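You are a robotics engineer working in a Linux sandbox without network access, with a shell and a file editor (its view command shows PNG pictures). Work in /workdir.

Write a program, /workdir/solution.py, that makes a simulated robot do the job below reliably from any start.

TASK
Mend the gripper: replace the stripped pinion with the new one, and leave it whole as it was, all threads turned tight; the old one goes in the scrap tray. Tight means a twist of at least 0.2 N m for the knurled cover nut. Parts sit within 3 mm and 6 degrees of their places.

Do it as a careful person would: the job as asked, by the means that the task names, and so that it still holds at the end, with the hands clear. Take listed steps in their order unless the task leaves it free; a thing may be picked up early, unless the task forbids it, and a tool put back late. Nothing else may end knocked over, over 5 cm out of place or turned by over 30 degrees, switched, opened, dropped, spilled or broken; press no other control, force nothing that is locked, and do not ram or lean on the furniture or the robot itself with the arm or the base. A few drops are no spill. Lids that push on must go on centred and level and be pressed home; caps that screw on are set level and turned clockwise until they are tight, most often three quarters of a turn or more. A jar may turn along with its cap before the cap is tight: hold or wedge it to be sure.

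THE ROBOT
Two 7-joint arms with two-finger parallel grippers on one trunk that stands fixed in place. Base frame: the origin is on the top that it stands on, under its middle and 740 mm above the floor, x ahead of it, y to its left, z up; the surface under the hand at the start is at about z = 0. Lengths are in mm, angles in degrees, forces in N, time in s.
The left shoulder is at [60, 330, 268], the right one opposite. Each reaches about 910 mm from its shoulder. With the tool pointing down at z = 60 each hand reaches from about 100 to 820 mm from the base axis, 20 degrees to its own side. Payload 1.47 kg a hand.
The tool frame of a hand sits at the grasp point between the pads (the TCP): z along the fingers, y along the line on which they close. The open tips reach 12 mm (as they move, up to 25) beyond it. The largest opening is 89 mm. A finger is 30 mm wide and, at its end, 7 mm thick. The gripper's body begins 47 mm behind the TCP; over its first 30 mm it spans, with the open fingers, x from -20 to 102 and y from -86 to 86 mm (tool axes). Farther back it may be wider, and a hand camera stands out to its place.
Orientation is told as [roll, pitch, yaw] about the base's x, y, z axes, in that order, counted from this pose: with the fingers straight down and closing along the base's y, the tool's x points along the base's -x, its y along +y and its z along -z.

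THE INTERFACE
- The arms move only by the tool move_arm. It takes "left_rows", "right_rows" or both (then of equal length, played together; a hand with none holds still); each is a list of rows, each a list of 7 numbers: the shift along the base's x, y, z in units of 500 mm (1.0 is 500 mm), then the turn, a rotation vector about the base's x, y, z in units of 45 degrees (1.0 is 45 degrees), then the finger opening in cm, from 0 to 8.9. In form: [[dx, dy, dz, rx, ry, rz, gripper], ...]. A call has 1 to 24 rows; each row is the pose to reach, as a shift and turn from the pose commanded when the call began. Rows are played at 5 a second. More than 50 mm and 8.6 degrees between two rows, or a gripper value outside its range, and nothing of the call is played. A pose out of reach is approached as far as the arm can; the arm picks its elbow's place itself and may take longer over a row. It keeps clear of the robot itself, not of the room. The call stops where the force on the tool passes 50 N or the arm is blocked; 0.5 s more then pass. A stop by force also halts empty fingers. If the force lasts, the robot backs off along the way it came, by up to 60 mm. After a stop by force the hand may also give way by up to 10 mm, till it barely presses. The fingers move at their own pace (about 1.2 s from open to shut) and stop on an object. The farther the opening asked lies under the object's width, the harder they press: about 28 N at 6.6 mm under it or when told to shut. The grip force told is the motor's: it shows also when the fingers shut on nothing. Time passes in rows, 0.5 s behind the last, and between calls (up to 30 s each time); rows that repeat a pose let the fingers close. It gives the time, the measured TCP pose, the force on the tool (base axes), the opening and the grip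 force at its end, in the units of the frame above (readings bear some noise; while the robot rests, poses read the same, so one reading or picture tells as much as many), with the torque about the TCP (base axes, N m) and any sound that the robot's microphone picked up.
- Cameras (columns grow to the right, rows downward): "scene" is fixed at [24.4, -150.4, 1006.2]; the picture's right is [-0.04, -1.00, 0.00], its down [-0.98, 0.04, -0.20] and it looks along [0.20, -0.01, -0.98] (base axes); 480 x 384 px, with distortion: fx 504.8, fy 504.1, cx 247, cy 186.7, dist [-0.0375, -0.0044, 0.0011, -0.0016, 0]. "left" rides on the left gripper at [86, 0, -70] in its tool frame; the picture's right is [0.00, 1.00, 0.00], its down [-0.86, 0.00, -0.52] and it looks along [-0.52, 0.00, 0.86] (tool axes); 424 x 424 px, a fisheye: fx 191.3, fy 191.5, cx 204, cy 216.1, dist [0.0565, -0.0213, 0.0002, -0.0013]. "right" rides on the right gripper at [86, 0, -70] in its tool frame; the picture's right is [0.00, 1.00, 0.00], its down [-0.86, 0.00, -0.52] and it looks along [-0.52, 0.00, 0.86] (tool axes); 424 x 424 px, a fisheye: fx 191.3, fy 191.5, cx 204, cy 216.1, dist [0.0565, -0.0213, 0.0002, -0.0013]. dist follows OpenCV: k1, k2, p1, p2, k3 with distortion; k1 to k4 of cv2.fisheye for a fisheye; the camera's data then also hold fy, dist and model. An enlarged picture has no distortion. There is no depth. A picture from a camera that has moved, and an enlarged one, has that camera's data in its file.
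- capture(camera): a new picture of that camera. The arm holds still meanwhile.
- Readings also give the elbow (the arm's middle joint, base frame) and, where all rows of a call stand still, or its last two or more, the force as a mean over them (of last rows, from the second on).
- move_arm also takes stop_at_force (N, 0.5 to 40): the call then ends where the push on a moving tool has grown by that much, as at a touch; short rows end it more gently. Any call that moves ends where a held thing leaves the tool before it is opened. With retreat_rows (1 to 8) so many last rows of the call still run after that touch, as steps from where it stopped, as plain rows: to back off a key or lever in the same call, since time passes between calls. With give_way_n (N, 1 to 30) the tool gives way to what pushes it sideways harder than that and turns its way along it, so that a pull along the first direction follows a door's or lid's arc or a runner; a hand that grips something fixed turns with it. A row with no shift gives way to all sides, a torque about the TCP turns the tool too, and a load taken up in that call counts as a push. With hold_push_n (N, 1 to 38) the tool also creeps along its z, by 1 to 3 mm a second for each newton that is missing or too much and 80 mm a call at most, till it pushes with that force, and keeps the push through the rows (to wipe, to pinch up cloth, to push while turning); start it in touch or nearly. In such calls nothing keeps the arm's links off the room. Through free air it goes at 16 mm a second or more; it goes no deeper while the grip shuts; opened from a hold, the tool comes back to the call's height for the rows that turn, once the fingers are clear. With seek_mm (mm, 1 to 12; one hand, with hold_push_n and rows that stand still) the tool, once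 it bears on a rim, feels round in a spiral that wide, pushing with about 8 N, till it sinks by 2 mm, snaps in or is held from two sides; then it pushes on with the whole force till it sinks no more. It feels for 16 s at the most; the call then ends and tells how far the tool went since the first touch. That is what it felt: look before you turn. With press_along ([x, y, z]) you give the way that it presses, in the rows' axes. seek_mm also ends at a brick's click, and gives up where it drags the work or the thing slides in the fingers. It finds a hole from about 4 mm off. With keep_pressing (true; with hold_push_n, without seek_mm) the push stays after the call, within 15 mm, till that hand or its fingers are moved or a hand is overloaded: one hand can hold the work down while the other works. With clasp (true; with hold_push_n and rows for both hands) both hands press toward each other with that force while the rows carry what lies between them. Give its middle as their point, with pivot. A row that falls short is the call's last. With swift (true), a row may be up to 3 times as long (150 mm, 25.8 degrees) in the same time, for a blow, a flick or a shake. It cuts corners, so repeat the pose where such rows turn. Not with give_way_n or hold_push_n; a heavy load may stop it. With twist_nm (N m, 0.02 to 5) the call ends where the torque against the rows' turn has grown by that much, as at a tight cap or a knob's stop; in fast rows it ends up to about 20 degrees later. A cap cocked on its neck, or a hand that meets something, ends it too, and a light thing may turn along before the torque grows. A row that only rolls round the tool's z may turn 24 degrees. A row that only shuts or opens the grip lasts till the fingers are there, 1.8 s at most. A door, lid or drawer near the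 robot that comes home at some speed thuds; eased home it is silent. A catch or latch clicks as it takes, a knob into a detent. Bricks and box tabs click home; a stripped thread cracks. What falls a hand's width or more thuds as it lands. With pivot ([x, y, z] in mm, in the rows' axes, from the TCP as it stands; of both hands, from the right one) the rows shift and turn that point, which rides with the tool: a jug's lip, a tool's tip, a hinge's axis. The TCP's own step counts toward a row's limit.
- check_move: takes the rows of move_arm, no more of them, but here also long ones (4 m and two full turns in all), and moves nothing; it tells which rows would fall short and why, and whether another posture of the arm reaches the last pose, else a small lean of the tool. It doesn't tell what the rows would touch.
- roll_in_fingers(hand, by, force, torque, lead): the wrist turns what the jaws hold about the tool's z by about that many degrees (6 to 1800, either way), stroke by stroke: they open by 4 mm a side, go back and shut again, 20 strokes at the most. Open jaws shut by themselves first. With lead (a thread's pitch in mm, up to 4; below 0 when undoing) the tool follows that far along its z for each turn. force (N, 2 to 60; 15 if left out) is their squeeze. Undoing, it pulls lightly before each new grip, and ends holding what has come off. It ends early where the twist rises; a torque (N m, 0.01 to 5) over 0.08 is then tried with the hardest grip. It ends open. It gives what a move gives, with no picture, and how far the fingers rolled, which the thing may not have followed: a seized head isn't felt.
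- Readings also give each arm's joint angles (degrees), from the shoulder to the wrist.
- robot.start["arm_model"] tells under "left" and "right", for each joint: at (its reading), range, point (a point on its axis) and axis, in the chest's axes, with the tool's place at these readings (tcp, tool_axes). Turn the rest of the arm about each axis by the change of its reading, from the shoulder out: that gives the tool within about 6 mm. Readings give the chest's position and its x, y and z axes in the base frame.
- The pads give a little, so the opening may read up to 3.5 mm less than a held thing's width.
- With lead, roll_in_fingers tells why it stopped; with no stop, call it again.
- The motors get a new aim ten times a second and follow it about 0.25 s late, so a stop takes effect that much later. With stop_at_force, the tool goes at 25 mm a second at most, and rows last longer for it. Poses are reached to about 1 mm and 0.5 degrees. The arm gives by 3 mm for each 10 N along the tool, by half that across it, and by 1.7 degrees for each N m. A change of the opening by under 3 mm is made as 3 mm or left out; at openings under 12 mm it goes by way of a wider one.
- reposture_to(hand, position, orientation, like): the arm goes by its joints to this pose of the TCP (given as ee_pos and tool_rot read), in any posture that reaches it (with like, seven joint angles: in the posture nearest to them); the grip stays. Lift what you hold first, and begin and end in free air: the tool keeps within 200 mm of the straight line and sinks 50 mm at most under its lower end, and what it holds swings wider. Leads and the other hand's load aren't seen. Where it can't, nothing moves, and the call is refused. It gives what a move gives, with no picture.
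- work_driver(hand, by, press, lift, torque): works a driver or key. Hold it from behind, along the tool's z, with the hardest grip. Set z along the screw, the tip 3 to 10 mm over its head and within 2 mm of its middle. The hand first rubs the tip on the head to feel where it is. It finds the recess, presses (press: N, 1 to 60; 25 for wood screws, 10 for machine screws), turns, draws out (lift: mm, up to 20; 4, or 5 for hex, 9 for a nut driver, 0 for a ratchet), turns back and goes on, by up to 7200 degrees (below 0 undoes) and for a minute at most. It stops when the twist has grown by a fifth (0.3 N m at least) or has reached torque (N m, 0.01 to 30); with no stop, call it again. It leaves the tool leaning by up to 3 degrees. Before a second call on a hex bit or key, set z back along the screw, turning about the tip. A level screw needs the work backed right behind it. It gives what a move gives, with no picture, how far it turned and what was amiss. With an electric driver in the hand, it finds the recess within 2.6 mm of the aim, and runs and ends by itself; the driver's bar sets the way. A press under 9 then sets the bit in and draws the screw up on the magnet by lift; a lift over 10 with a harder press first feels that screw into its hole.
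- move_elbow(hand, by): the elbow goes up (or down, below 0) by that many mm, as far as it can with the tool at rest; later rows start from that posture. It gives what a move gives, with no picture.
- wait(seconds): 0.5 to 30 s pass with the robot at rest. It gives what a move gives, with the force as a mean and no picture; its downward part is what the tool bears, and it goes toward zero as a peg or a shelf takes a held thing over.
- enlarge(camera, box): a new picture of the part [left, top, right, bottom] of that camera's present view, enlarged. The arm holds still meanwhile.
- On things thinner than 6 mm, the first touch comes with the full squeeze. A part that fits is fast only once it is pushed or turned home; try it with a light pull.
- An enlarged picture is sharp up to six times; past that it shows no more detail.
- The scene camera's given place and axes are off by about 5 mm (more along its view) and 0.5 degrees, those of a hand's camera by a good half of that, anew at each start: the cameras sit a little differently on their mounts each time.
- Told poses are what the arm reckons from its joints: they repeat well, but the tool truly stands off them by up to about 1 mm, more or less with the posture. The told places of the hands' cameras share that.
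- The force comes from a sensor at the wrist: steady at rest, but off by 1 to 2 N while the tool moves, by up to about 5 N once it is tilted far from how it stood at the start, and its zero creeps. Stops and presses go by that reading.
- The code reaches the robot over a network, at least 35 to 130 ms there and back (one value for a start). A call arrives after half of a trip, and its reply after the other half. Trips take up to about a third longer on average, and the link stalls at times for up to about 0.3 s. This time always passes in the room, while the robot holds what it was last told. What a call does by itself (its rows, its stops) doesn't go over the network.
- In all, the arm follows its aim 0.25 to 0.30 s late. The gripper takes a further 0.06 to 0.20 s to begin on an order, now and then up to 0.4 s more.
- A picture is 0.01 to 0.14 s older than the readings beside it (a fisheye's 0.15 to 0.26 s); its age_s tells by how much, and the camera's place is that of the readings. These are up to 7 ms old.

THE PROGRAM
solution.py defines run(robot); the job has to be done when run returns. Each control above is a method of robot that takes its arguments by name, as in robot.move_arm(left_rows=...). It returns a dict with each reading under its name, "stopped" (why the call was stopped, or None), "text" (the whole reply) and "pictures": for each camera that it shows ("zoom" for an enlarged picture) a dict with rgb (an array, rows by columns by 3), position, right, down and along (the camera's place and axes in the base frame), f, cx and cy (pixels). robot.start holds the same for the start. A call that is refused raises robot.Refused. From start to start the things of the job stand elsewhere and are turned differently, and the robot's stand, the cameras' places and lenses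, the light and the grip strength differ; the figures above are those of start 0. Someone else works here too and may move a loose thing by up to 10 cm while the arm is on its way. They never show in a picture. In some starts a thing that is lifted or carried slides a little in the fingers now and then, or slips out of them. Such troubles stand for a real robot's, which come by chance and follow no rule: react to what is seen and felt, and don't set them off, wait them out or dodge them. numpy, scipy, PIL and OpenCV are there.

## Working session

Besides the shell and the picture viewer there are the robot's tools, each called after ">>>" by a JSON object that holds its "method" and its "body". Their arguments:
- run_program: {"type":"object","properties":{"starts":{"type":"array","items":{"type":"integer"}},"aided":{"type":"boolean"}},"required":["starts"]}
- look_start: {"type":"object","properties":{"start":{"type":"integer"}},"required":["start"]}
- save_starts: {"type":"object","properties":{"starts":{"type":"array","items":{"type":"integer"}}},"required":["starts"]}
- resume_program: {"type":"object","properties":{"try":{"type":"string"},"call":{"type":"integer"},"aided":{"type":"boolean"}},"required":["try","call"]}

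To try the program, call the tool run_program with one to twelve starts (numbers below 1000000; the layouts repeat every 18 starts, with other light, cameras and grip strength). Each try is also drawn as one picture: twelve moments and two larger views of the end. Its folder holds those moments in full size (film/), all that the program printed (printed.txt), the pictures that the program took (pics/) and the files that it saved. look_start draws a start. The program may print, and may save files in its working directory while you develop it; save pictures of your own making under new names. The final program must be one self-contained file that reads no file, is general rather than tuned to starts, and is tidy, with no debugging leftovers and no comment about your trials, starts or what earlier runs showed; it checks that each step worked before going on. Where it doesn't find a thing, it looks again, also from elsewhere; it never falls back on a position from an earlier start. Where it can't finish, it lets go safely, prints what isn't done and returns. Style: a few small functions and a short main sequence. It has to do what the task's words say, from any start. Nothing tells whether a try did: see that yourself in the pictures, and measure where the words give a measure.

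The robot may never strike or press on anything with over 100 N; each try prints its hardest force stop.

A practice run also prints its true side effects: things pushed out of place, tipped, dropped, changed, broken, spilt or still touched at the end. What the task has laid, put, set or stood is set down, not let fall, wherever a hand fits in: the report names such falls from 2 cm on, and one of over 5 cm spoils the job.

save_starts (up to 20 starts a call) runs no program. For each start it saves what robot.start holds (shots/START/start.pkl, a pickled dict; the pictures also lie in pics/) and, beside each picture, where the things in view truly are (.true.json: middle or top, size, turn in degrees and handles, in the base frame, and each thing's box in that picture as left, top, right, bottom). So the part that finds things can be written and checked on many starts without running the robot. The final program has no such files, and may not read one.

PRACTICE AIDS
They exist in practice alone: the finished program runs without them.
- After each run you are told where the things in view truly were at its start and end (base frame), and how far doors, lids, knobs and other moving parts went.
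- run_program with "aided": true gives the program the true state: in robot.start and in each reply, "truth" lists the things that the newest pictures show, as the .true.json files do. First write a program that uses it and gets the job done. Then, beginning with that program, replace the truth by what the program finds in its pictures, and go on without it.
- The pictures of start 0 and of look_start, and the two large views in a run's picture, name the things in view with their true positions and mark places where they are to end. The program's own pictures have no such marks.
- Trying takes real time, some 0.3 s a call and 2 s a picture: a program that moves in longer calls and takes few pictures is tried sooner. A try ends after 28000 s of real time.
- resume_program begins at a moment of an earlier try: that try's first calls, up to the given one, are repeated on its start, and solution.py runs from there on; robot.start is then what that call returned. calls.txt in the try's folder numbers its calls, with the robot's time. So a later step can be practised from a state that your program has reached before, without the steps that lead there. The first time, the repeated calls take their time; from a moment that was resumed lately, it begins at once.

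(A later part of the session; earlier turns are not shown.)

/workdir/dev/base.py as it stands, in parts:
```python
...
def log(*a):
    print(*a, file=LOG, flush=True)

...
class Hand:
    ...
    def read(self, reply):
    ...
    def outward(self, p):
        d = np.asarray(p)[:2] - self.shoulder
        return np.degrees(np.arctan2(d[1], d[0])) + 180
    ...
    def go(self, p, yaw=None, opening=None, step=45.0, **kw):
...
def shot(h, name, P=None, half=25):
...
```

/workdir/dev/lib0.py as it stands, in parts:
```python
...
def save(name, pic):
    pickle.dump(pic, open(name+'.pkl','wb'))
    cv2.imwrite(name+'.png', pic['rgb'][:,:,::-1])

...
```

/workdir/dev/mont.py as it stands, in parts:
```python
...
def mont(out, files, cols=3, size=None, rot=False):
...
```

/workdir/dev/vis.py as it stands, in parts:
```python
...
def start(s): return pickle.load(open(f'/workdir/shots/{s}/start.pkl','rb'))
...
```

View /workdir/dev/m1.png

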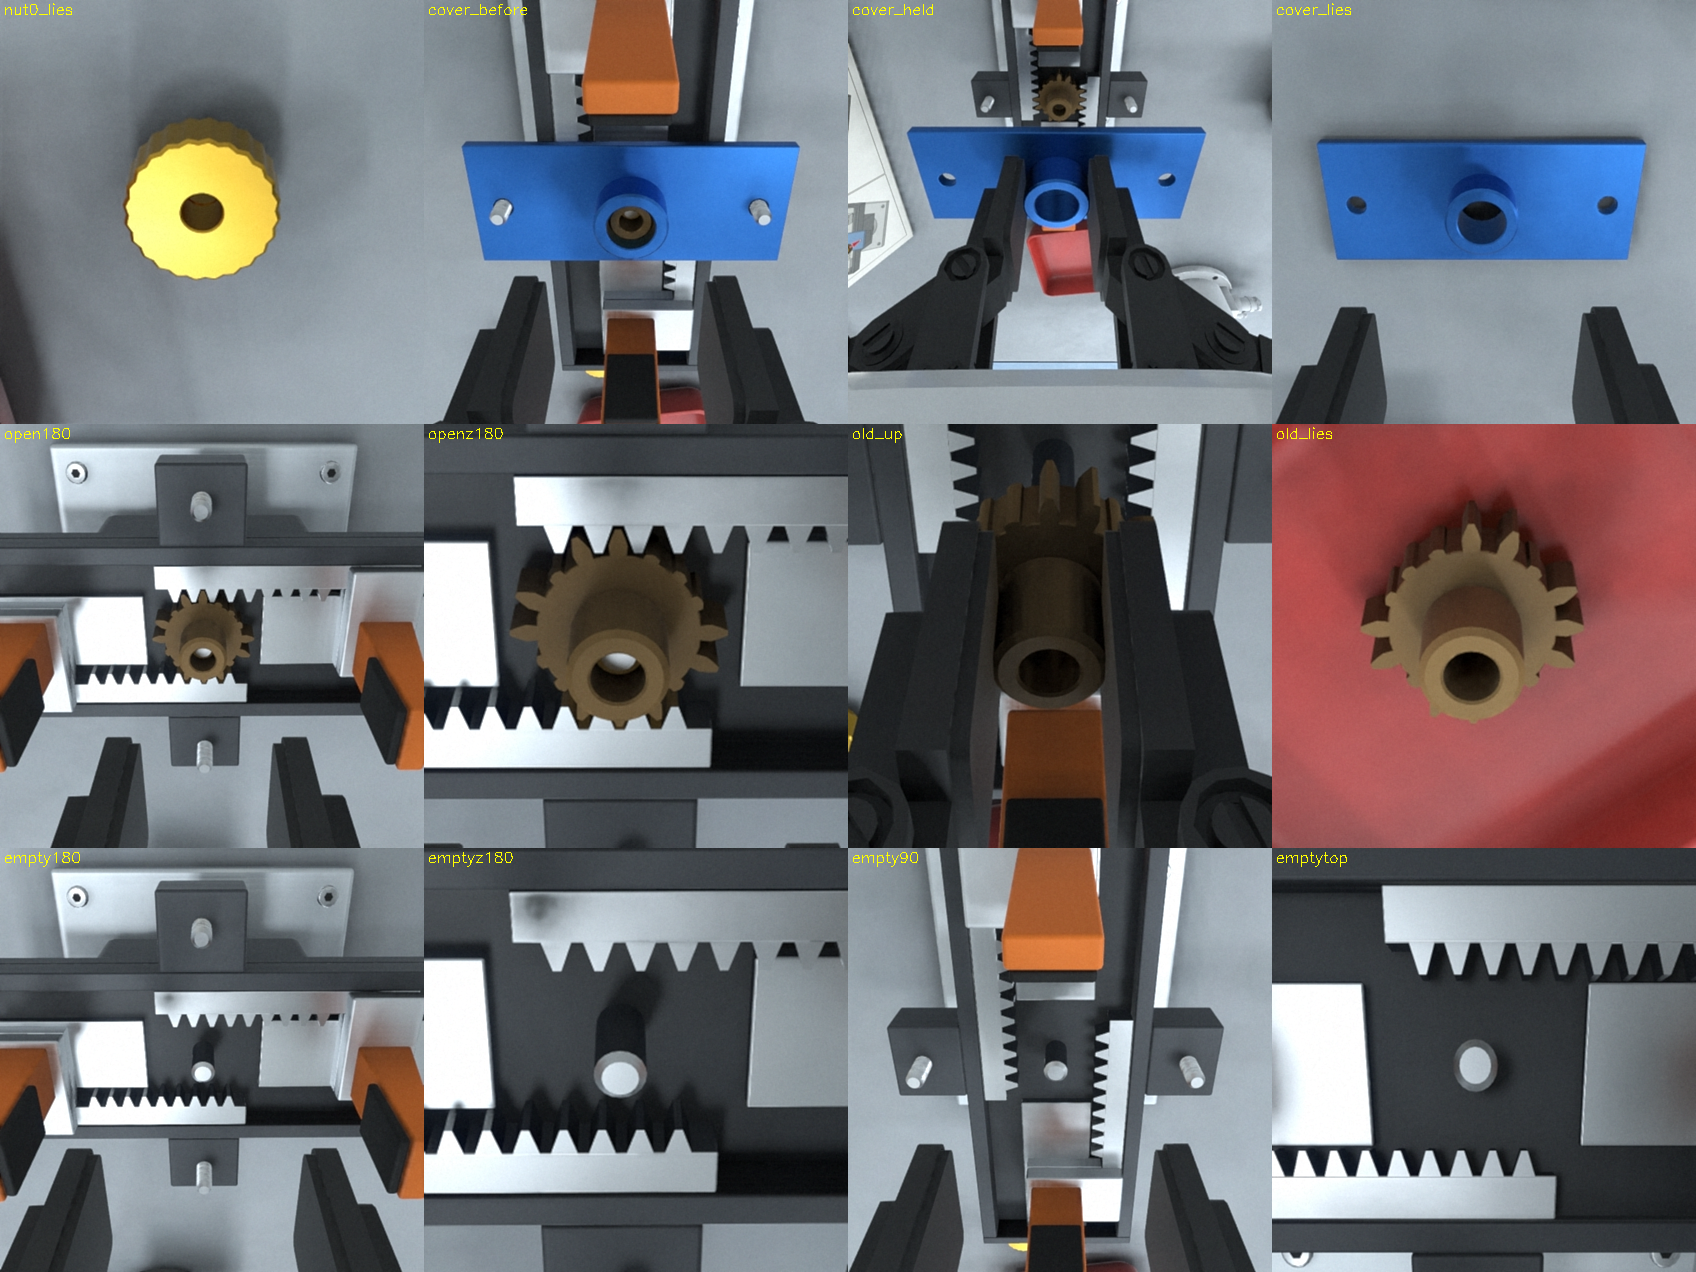

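```bash
cd /workdir/dev; cat > see.py <<'EOF'
import pickle
import numpy as np, cv2
from scipy.optimize import least_squares
from scipy.spatial.transform import Rotation as Rot
from lib0 import project as _p
def project(c,P): return _p(c,np.reshape(P,(-1,3))).reshape(np.shape(P)[:-1]+(2,))
def load(f): return pickle.load(open(f,'rb'))

def corrected(pic, mount):
    axes = np.column_stack([pic['right'], pic['down'], pic['along']])
    right, down, along = (axes @ Rot.from_rotvec(mount[3:], degrees=True).as_matrix()).T
    return dict(pic, position=pic['position'] + axes @ mount[:3], right=right, down=down, along=along)

def colours(pic, points):
    uv = project(pic, points).astype(np.float32)
    return cv2.remap(pic['rgb'].astype(np.float32), uv[..., 0], uv[..., 1], cv2.INTER_CUBIC)

def grid(centre, half, cell):
    line = np.arange(-round(half / cell), round(half / cell) + 1) * cell
    x, y = np.meshgrid(line, line, indexing='ij')
    return np.asarray(centre, float) + np.stack([x, y, 0 * x], -1)

def spokes(n):
    a = np.arange(n) * 2 * np.pi / n
    return np.stack([np.cos(a), np.sin(a), 0 * a], -1)

def find_rings(pic, guess, radii, reach):
    cell = 0.25
    edge = int(np.ceil(max(radii) / cell)) + 2
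    points = grid(guess, reach + edge * cell, cell)
    view = cv2.GaussianBlur(np.sqrt(np.clip(colours(pic, points), 0, None) + 10), (0, 0), 1.2)
    gx, gy = np.gradient(view, axis=(0, 1))
    n = len(points) - 2 * edge
    score = np.zeros((n, n))
    for sx, sy, _ in spokes(48):
        across = np.linalg.norm(gx * sx + gy * sy, axis=-1); along = np.linalg.norm(gy * sx - gx * sy, axis=-1)
        strength = (across - along) / (across + along + 0.15)
        for r in radii:
            i, j = edge + round(r * sx / cell), edge + round(r * sy / cell)
            score += strength[i:i + n, j:j + n]
    i, j = np.unravel_index(score.argmax(), score.shape)
    return points[edge + i, edge + j], score[i, j] / 48 / len(radii)

def rim_points(pic, centre, radius, band=0.7, n=96):
    offs = np.arange(-band - 0.3, band + 0.301, 0.04)
    s = spokes(n)
    view = np.sqrt(np.clip(colours(pic, centre + s[:, None] * (radius + offs)[None, :, None]), 0, None) + 10)
    from scipy.ndimage import gaussian_filter1d
    g = np.linalg.norm(gaussian_filter1d(view, 3, axis=1, order=1), axis=-1)[:, 7:-7]
    k = g.argmax(1)
    ok = (k > 0) & (k < g.shape[1] - 1) & (g.max(1) > 0.02)
    return (centre + s * (radius + offs[7:-7][k])[:, None])[ok]

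def fit_circle(pts, c, r):
    f = least_squares(lambda q: np.linalg.norm(pts[:, :2] - q[:2], axis=1) - q[2], [c[0], c[1], r], loss='cauchy', f_scale=0.1)
    return np.array([*f.x[:2], c[2]]), f.x[2], np.mean(abs(f.fun) < 0.2) * len(pts) / 96

def show(pic, centre, half, cell=None, marks=(), circles=()):
    cell = cell or half / 210
    P = grid(centre, half, cell); im = np.clip(colours(pic, P), 0, 255).astype(np.uint8)[::-1, ::-1, ::-1].copy()
    n = len(im)
    px = lambda p: (int(round(((n - 1) / 2 - (p[1] - centre[1]) / cell) * 16)), int(round(((n - 1) / 2 - (p[0] - centre[0]) / cell) * 16)))
    for p in marks: cv2.circle(im, px(p), 12, (0, 0, 255), -1, cv2.LINE_AA, 4)
    for p, r in circles: cv2.circle(im, px(p), int(r / cell * 16), (0, 255, 0), 1, cv2.LINE_AA, 4)
    step = 1 if half < 16 else 5 if half < 60 else 10
    for k in range(-int(half // step), int(half // step) + 1):
        q = int(round((n - 1) / 2 - k * step / cell)); L = 16 if k == 0 else 10 if k % 5 == 0 else 5
        cv2.line(im, (q, 0), (q, L), (0, 255, 255)); cv2.line(im, (0, q), (L, q), (0, 255, 255))
    return im
EOF
cat > t1.py <<'EOF'
from see import *; from mont import mont
np.set_printoptions(precision=2,suppress=True)
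r='../runs/009_start11/'
pics=[load(r+f'cal{y}.pkl') for y in (0,90,180,250)]
F=np.array([[208,-30,101.],[302,-30,101],[255,-30,101]]); RR=[(3.3,12.8),(3.3,12.8),(9,13)]
obs=[]
for p in pics:
    for k in range(3):
        c,s=find_rings(p,F[k],RR[k],10)
        out=[fit_circle(rim_points(p,c,rr),c,rr) for rr in RR[k]]
        print(k,c-F[k],round(s,2),[(o[0][:2]-F[k][:2],round(o[1],2),round(o[2],2)) for o in out])
        obs.append((p,k,project(p,out[0][0])))
def res(q):
    G=F.copy(); G[:,:2]+=q[6:].reshape(3,2)
    return np.concatenate([(project(corrected(p,q[:6]),G[k])-uv)/p['f']*200 for p,k,uv in obs]+[q[:3]/3*.05,q[3:6]/.3*.05])
f=least_squares(res,np.zeros(12)); print(f.x, f.fun.std(), abs(f.fun).max()); np.save('m11.npy',f.x[:6])
m=f.x[:6]; L=lambda n: corrected(load(r+n+'.pkl'),m)
c=np.array([255,-30,0.]); c[:2]+=f.x[10:12]
mont('m1.png',[show(L('emptytop'),c+[0,0,80],30),show(L('emptyz180'),c+[0,0,80],30),show(L('emptyz90'),c+[0,0,80],30),show(L('openz180'),c+[0,0,80],30),
 show(L('openz180'),c+[0,0,96],12),show(L('emptytop'),c+[0,0,88],12),show(L('emptyz180'),c+[0,0,88],12),show(L('emptyz90'),c+[0,0,88],12),
 show(L('cover_before'),c+[47,0,94],12),show(L('empty180'),c+[47,0,94],12),show(L('nut0_lies'),[276,129,15],15),show(L('cover_lies'),[195,-231,5],65)],4)
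EOF
python3 t1.py
```

```text
0 [-4.25 -1.75  0.  ] 0.69 [(array([-3.87, -1.67]), np.float64(3.25), np.float64(0.71)), (array([-4.2 , -1.66]), np.float64(12.82), np.float64(0.72))]
1 [-2.75 -1.75  0.  ] 0.67 [(array([-2.47, -1.78]), np.float64(3.26), np.float64(0.81)), (array([-2.96, -1.87]), np.float64(12.93), np.float64(0.76))]
2 [-3.75 -1.75  0.  ] 0.67 [(array([-3.47, -1.7 ]), np.float64(8.63), np.float64(0.82)), (array([-3.79, -1.73]), np.float64(12.94), np.float64(0.65))]
0 [ 1.25 -2.    0.  ] 0.7 [(array([ 1.28, -1.9 ]), np.float64(3.4), np.float64(0.95)), (array([ 1.25, -1.83]), np.float64(12.51), np.float64(0.6))]
1 [ 3. -2.  0.] 0.66 [(array([ 3.04, -1.73]), np.float64(3.38), np.float64(0.81)), (array([ 2.96, -2.05]), np.float64(13.01), np.float64(0.72))]
2 [ 1.75 -2.    0.  ] 0.65 [(array([ 2.  , -2.02]), np.float64(8.64), np.float64(0.83)), (array([ 1.92, -2.31]), np.float64(13.0), np.float64(0.58))]
0 [3.5 2.5 0. ] 0.68 [(array([3.25, 2.42]), np.float64(3.28), np.float64(0.86)), (array([3.59, 2.4 ]), np.float64(12.93), np.float64(0.73))]
1 [4.5 3.  0. ] 0.73 [(array([4.07, 3.05]), np.float64(3.36), np.float64(0.81)), (array([4.28, 3.09]), np.float64(12.42), np.float64(0.73))]
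2 [3.75 2.75 0.  ] 0.77 [(array([3.88, 2.82]), np.float64(8.64), np.float64(0.93)), (array([4.02, 2.69]), np.float64(13.13), np.float64(0.45))]
0 [-2.5  4.   0. ] 0.67 [(array([-2.71,  3.91]), np.float64(3.38), np.float64(0.96)), (array([-2.55,  3.98]), np.float64(13.01), np.float64(0.73))]
1 [-1.25  4.5   0.  ] 0.65 [(array([-1.18,  4.25]), np.float64(3.32), np.float64(0.96)), (array([-1.22,  4.42]), np.float64(12.95), np.float64(0.7))]
2 [-2.    4.25  0.  ] 0.56 [(array([-1.87,  4.19]), np.float64(8.53), np.float64(0.91)), (array([-1.83,  4.23]), np.float64(13.18), np.float64(0.59))]
[  0.87   3.75 -29.13  -0.39   0.46   0.22  -8.64   0.73   8.41   0.86
  -0.14   0.79] 0.3530606856376922 0.9278665581309118
```

View /workdir/dev/m1.png

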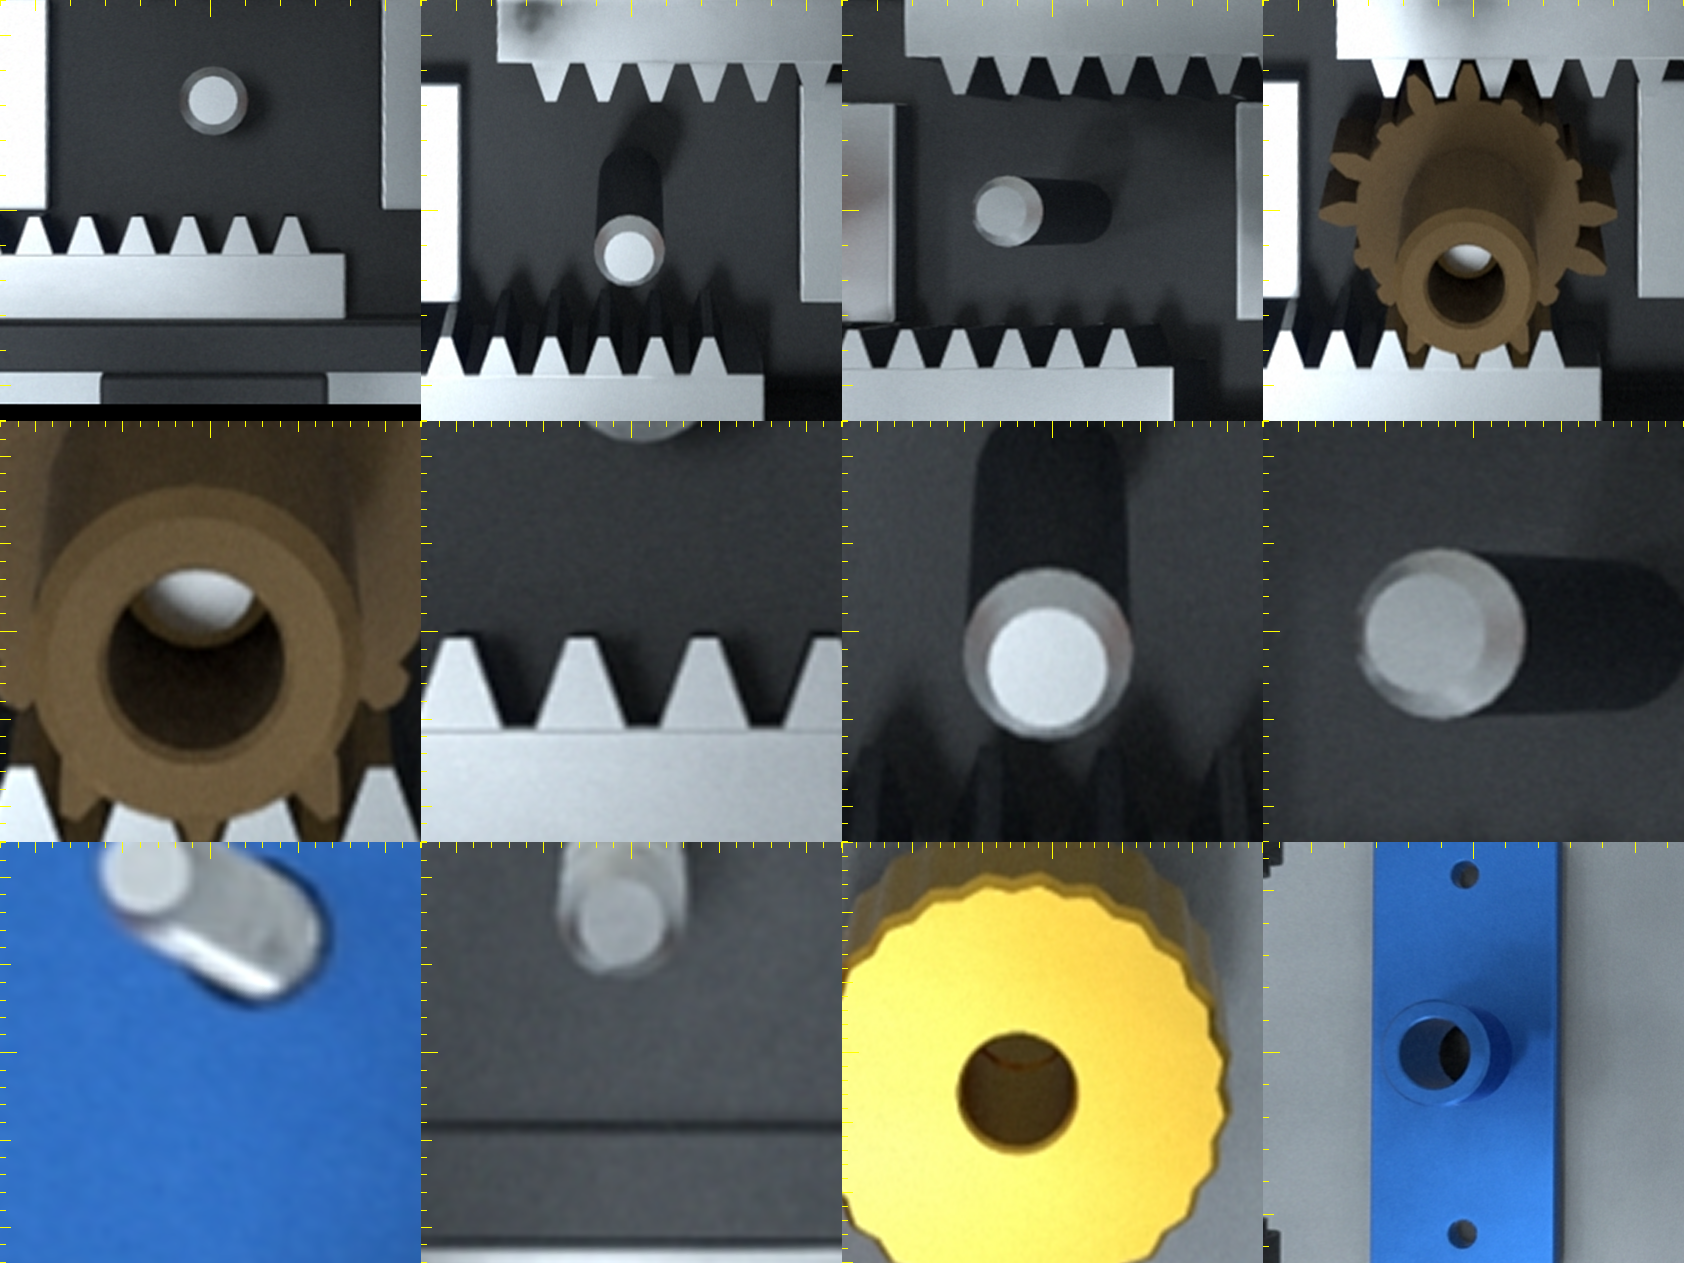

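```bash
cd /workdir/dev; cat > t1.py <<'EOF'
from see import *; from mont import mont
np.set_printoptions(precision=2,suppress=True)
r='../runs/009_start11/'
pics=[load(r+f'cal{y}.pkl') for y in (0,90,180,250)]
F=np.array([[208,-30,101.],[302,-30,101],[255,-30,101]]); RR=[(3.3,12.8),(3.3,12.8),(8.6,13)]
obs=[]
for p in pics:
    for k in range(3):
        c,s=find_rings(p,F[k],RR[k],10)
        out=[fit_circle(rim_points(p,c,rr),c,rr) for rr in RR[k]]
        obs.append((p,k,project(p,out[0][0])))
def G(q): return F[2]+[q[6],q[7],0]+Rot.from_euler('z',q[8],degrees=True).apply(F-F[2])
def res(q):
    g=G(q)
    return np.concatenate([(project(corrected(p,q[:6]),g[k])-uv)/p['f']*200 for p,k,uv in obs]+[q[:3]/3*.05,q[3:6]/.3*.05])
f=least_squares(res,np.zeros(9)); print(f.x, f.fun.std(), f.fun); np.save('m11.npy',f.x[:6])
m=f.x[:6]; L=lambda n: corrected(load(r+n+'.pkl'),m)
c=np.array([255,-30,0.]); c[:2]+=f.x[6:8]
mont('m1.png',[show(L('emptytop'),c+[0,0,80],30),show(L('emptyz180'),c+[0,0,80],30),show(L('emptyz90'),c+[0,0,80],30),show(L('openz180'),c+[0,0,80],30),
 show(L('openz180'),c+[0,0,96],12),show(L('emptytop'),c+[0,0,88],12),show(L('emptyz180'),c+[0,0,88],12),show(L('emptyz90'),c+[0,0,88],12),
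 show(L('cover_before'),c+[47,0,94],12),show(L('empty180'),c+[47,0,94],12),show(L('nut0_lies'),[276,129,15],15),show(L('cover_lies'),[195,-231,5],65)],4)
EOF
python3 t1.py
```

```text
[ 1.05  0.79  4.54 -0.47  0.39  0.23 -0.17  0.65  0.05] 0.3771146598985636 [-0.08 -0.02  0.1  -0.17  0.01  0.27 -0.17 -0.67 -0.14 -0.41 -0.22 -0.35
 -0.56  0.67 -0.04  0.68 -0.25  1.01  0.28 -0.37  0.58 -0.41  0.44 -0.28
  0.02  0.01  0.08 -0.08  0.06  0.04]
```

View /workdir/dev/m1.png

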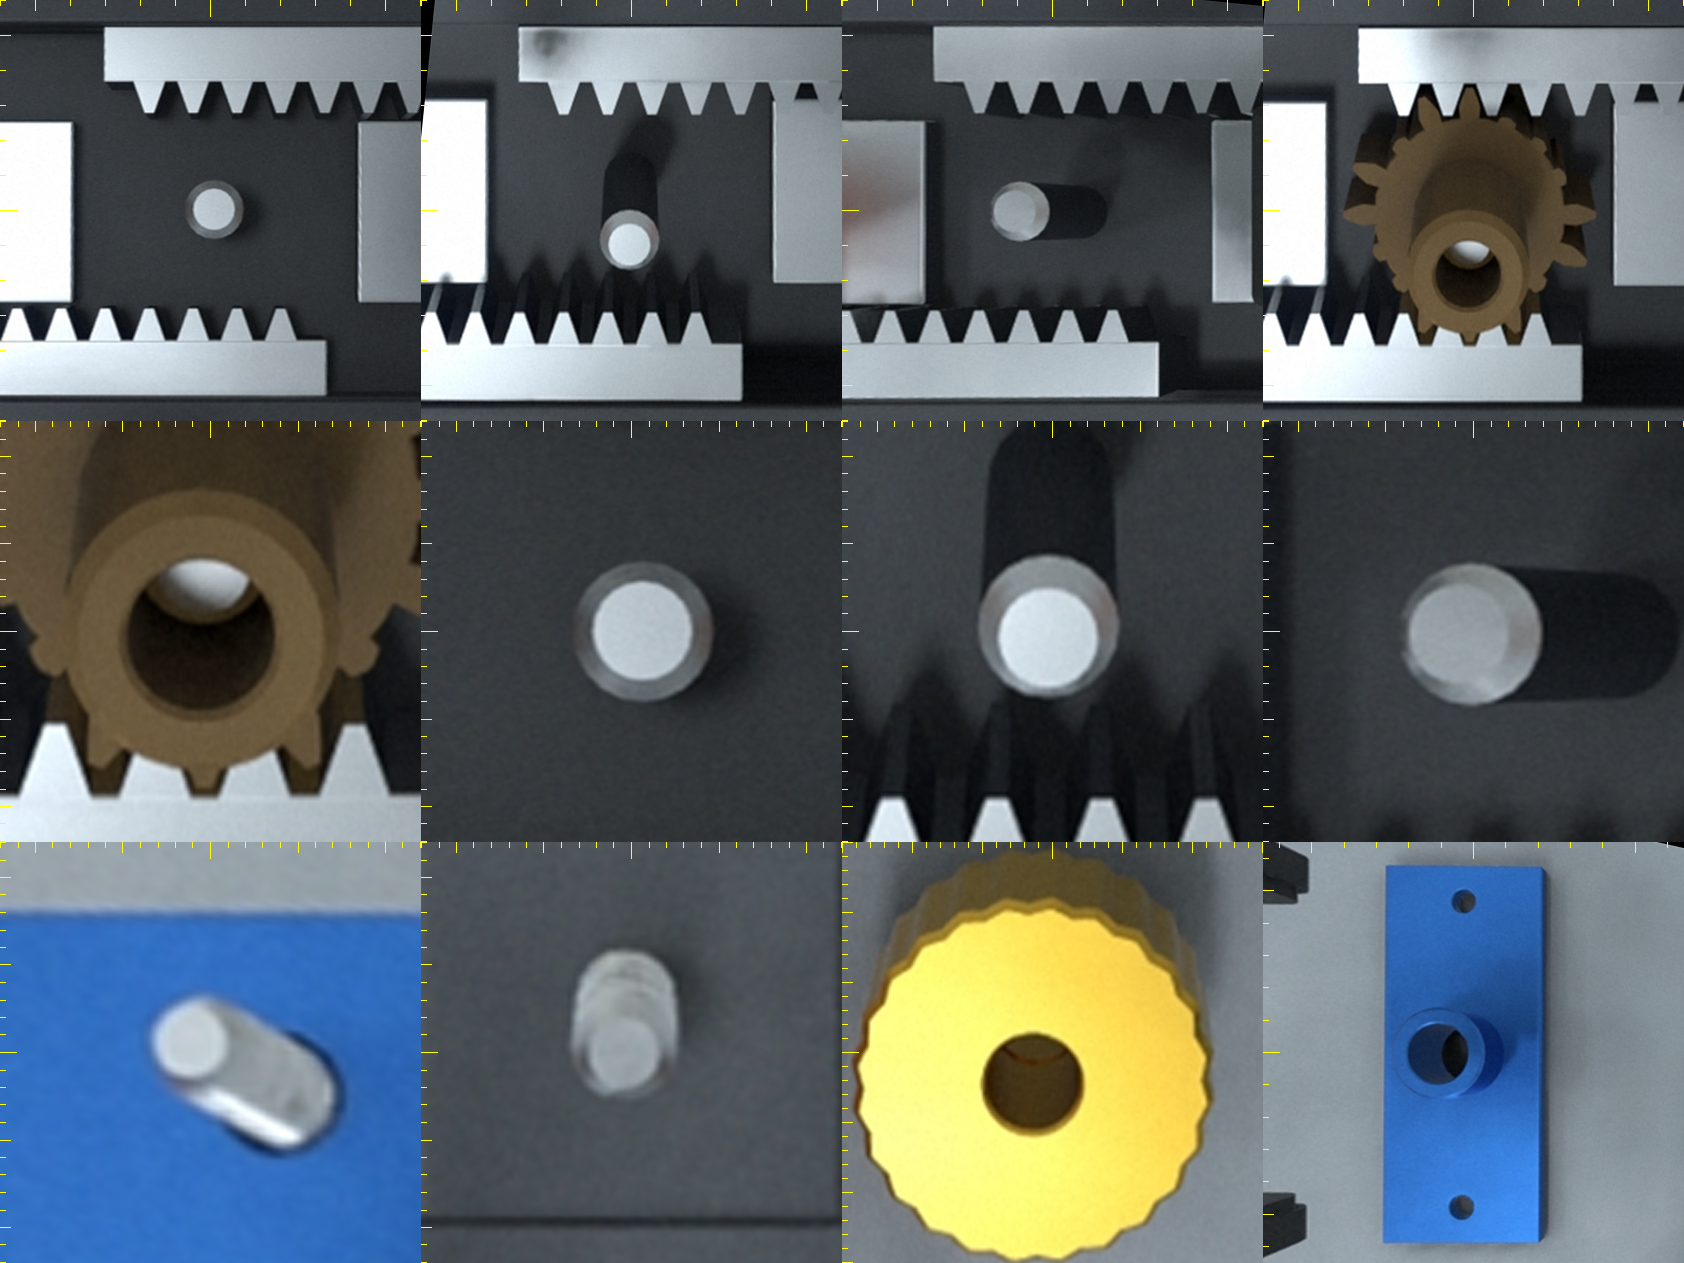

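```bash
cd /workdir/dev; cat > kin.py <<'EOF'
import pickle, numpy as np
from scipy.spatial.transform import Rotation as Rot
from scipy.optimize import least_squares
M=pickle.load(open('/workdir/shots/0/start.pkl','rb'))['arm_model']
def fk(side,q):
    m=M[side]; R=np.eye(3); t=np.zeros(3); pts=[]
    for p,a,d in zip(m['point'],m['axis'],np.array(q)-m['at']):
        p=np.array(p); pts.append(R@p+t+[0,0,268])
        r=Rot.from_rotvec(np.array(a)/np.linalg.norm(a)*d,degrees=True).as_matrix()
        t=t+R@(p-r@p); R=R@r
    return R@m['tcp']+t+[0,0,268], R@np.array(m['tool_axes']).T@np.diag([-1,1,-1]), pts
def ik(side,P,yaw,j1,q0):
    Rt=Rot.from_euler('z',yaw,degrees=True)
    def res(q):
        p,R,_=fk(side,q); return np.r_[p-P,(Rot.from_matrix(R)*Rt.inv()).as_rotvec(degrees=True),q[0]-j1]
    f=least_squares(res,q0); return f.x.round(), fk(side,f.x)[2][3].round(), round(f.cost,2)
if __name__=='__main__':
    for P in ([340,-430,500],[320,-530,500]):
        for j1 in (50,70):
            print(P,j1,ik('right',P,90,j1,[j1,-30,-50,100,-20,110,90]))
    print(ik('left',[340,430,500],-90,-20,[-20,-30,0,100,0,110,90]))
    print(ik('left',[340,430,500],-90,50,[50,-30,-50,100,-20,110,90]))
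    print(ik('left',[380,200,400],90,22,[20,-30,0,100,0,110,-60]), ik('right',[380,-200,400],-90,22,[20,-30,0,100,0,110,-60]))
EOF
python3 kin.py; cd ..; cat dev/base.py > solution.py; cat >> solution.py <<'EOF'

def run(robot):
    T = robot.start['truth']
    get = lambda n: sorted([t['centre'] for t in T if t['name'] == n])
    nuts = get('knurled cover nut'); c = np.array(get('gear cover')[0])
    L, R = Hand(robot, 'left'), Hand(robot, 'right')
    for h in (L, R): h.go([h.pos[0], h.pos[1], 400])
    y = min(-430, c[1] - 300)
    try:
        R.read(robot.reposture_to(hand='right', position=[340, float(y), 500], orientation=[0,0,90], like=[70,-42,-62,97,-38,115,100]))
    except robot.Refused as e:
        log('refused', e)
    log(R.pos, R.joints, R.reply['right_elbow'], R.reply['t'])
    h = L
    h.go([c[0]+86, c[1], 380], 0); h.read(robot.wait(seconds=0.5)); log(h.joints)
    shot(h, 'wide')
    for k, box in enumerate([[0,0,212,212],[106,0,318,212],[212,0,424,212],[0,106,212,318],[106,106,318,318],[212,106,424,318]]):
        z = robot.enlarge(camera='left', box=box)['pictures']['zoom']; pickle.dump(z, open(f'tile{k}.pkl','wb'))
    for k, (dx, dy, z, yaw) in enumerate([(0,0,230,0), (0,0,190,90), (0,0,190,180), (40,0,190,225)]):
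        try:
            h.go([c[0]+dx, c[1]+dy, z], yaw, opening=36); h.read(robot.wait(seconds=0.5)); shot(h, f'cal{k}', [c[0],c[1],101], 70)
        except Blocked:
            pass
    if c[1] < -170:
        try:
            h.go([c[0]+20,c[1],190], 200); h.go([nuts[0][0],nuts[0][1],190], 200); log([l for l in h.reply['text'].split('\n') if 'allow' in l])
            h.go([nuts[0][0],nuts[0][1],128], 200); log([l for l in h.reply['text'].split('\n') if 'allow' in l], h.yaw - h.outward(h.pos))
        except Blocked:
            pass
EOF
```

```text
[340, -430, 500] 50 (array([ 50., -37., -35.,  93., -23., 117., 100.]), array([  -9., -459.,  527.]), np.float64(0.0))
[340, -430, 500] 70 (array([ 70., -47., -37.,  91., -32., 124., 112.]), array([  27., -515.,  499.]), np.float64(0.0))
[320, -530, 500] 50 (array([ 50., -40., -43.,  87., -31., 120.,  88.]), array([ -16., -476.,  516.]), np.float64(0.0))
[320, -530, 500] 70 (array([ 70., -53., -40.,  85., -43., 131., 102.]), array([  20., -538.,  477.]), np.float64(0.0))
(array([-20., -25.,   0.,  94.,   0., 110.,  70.]), array([ -9., 305., 556.]), np.float64(0.0))
(array([ 50., -37., -35.,  93., -23., 117., 100.]), array([ -9., 459., 527.]), np.float64(0.0))
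(array([ 22., -24.,   0., 112.,   0.,  92., -68.]), array([ -5., 356., 557.]), np.float64(0.0)) (array([ 22., -24.,   0., 112.,   0.,  92., -68.]), array([  -5., -356.,  557.]), np.float64(0.0))
```

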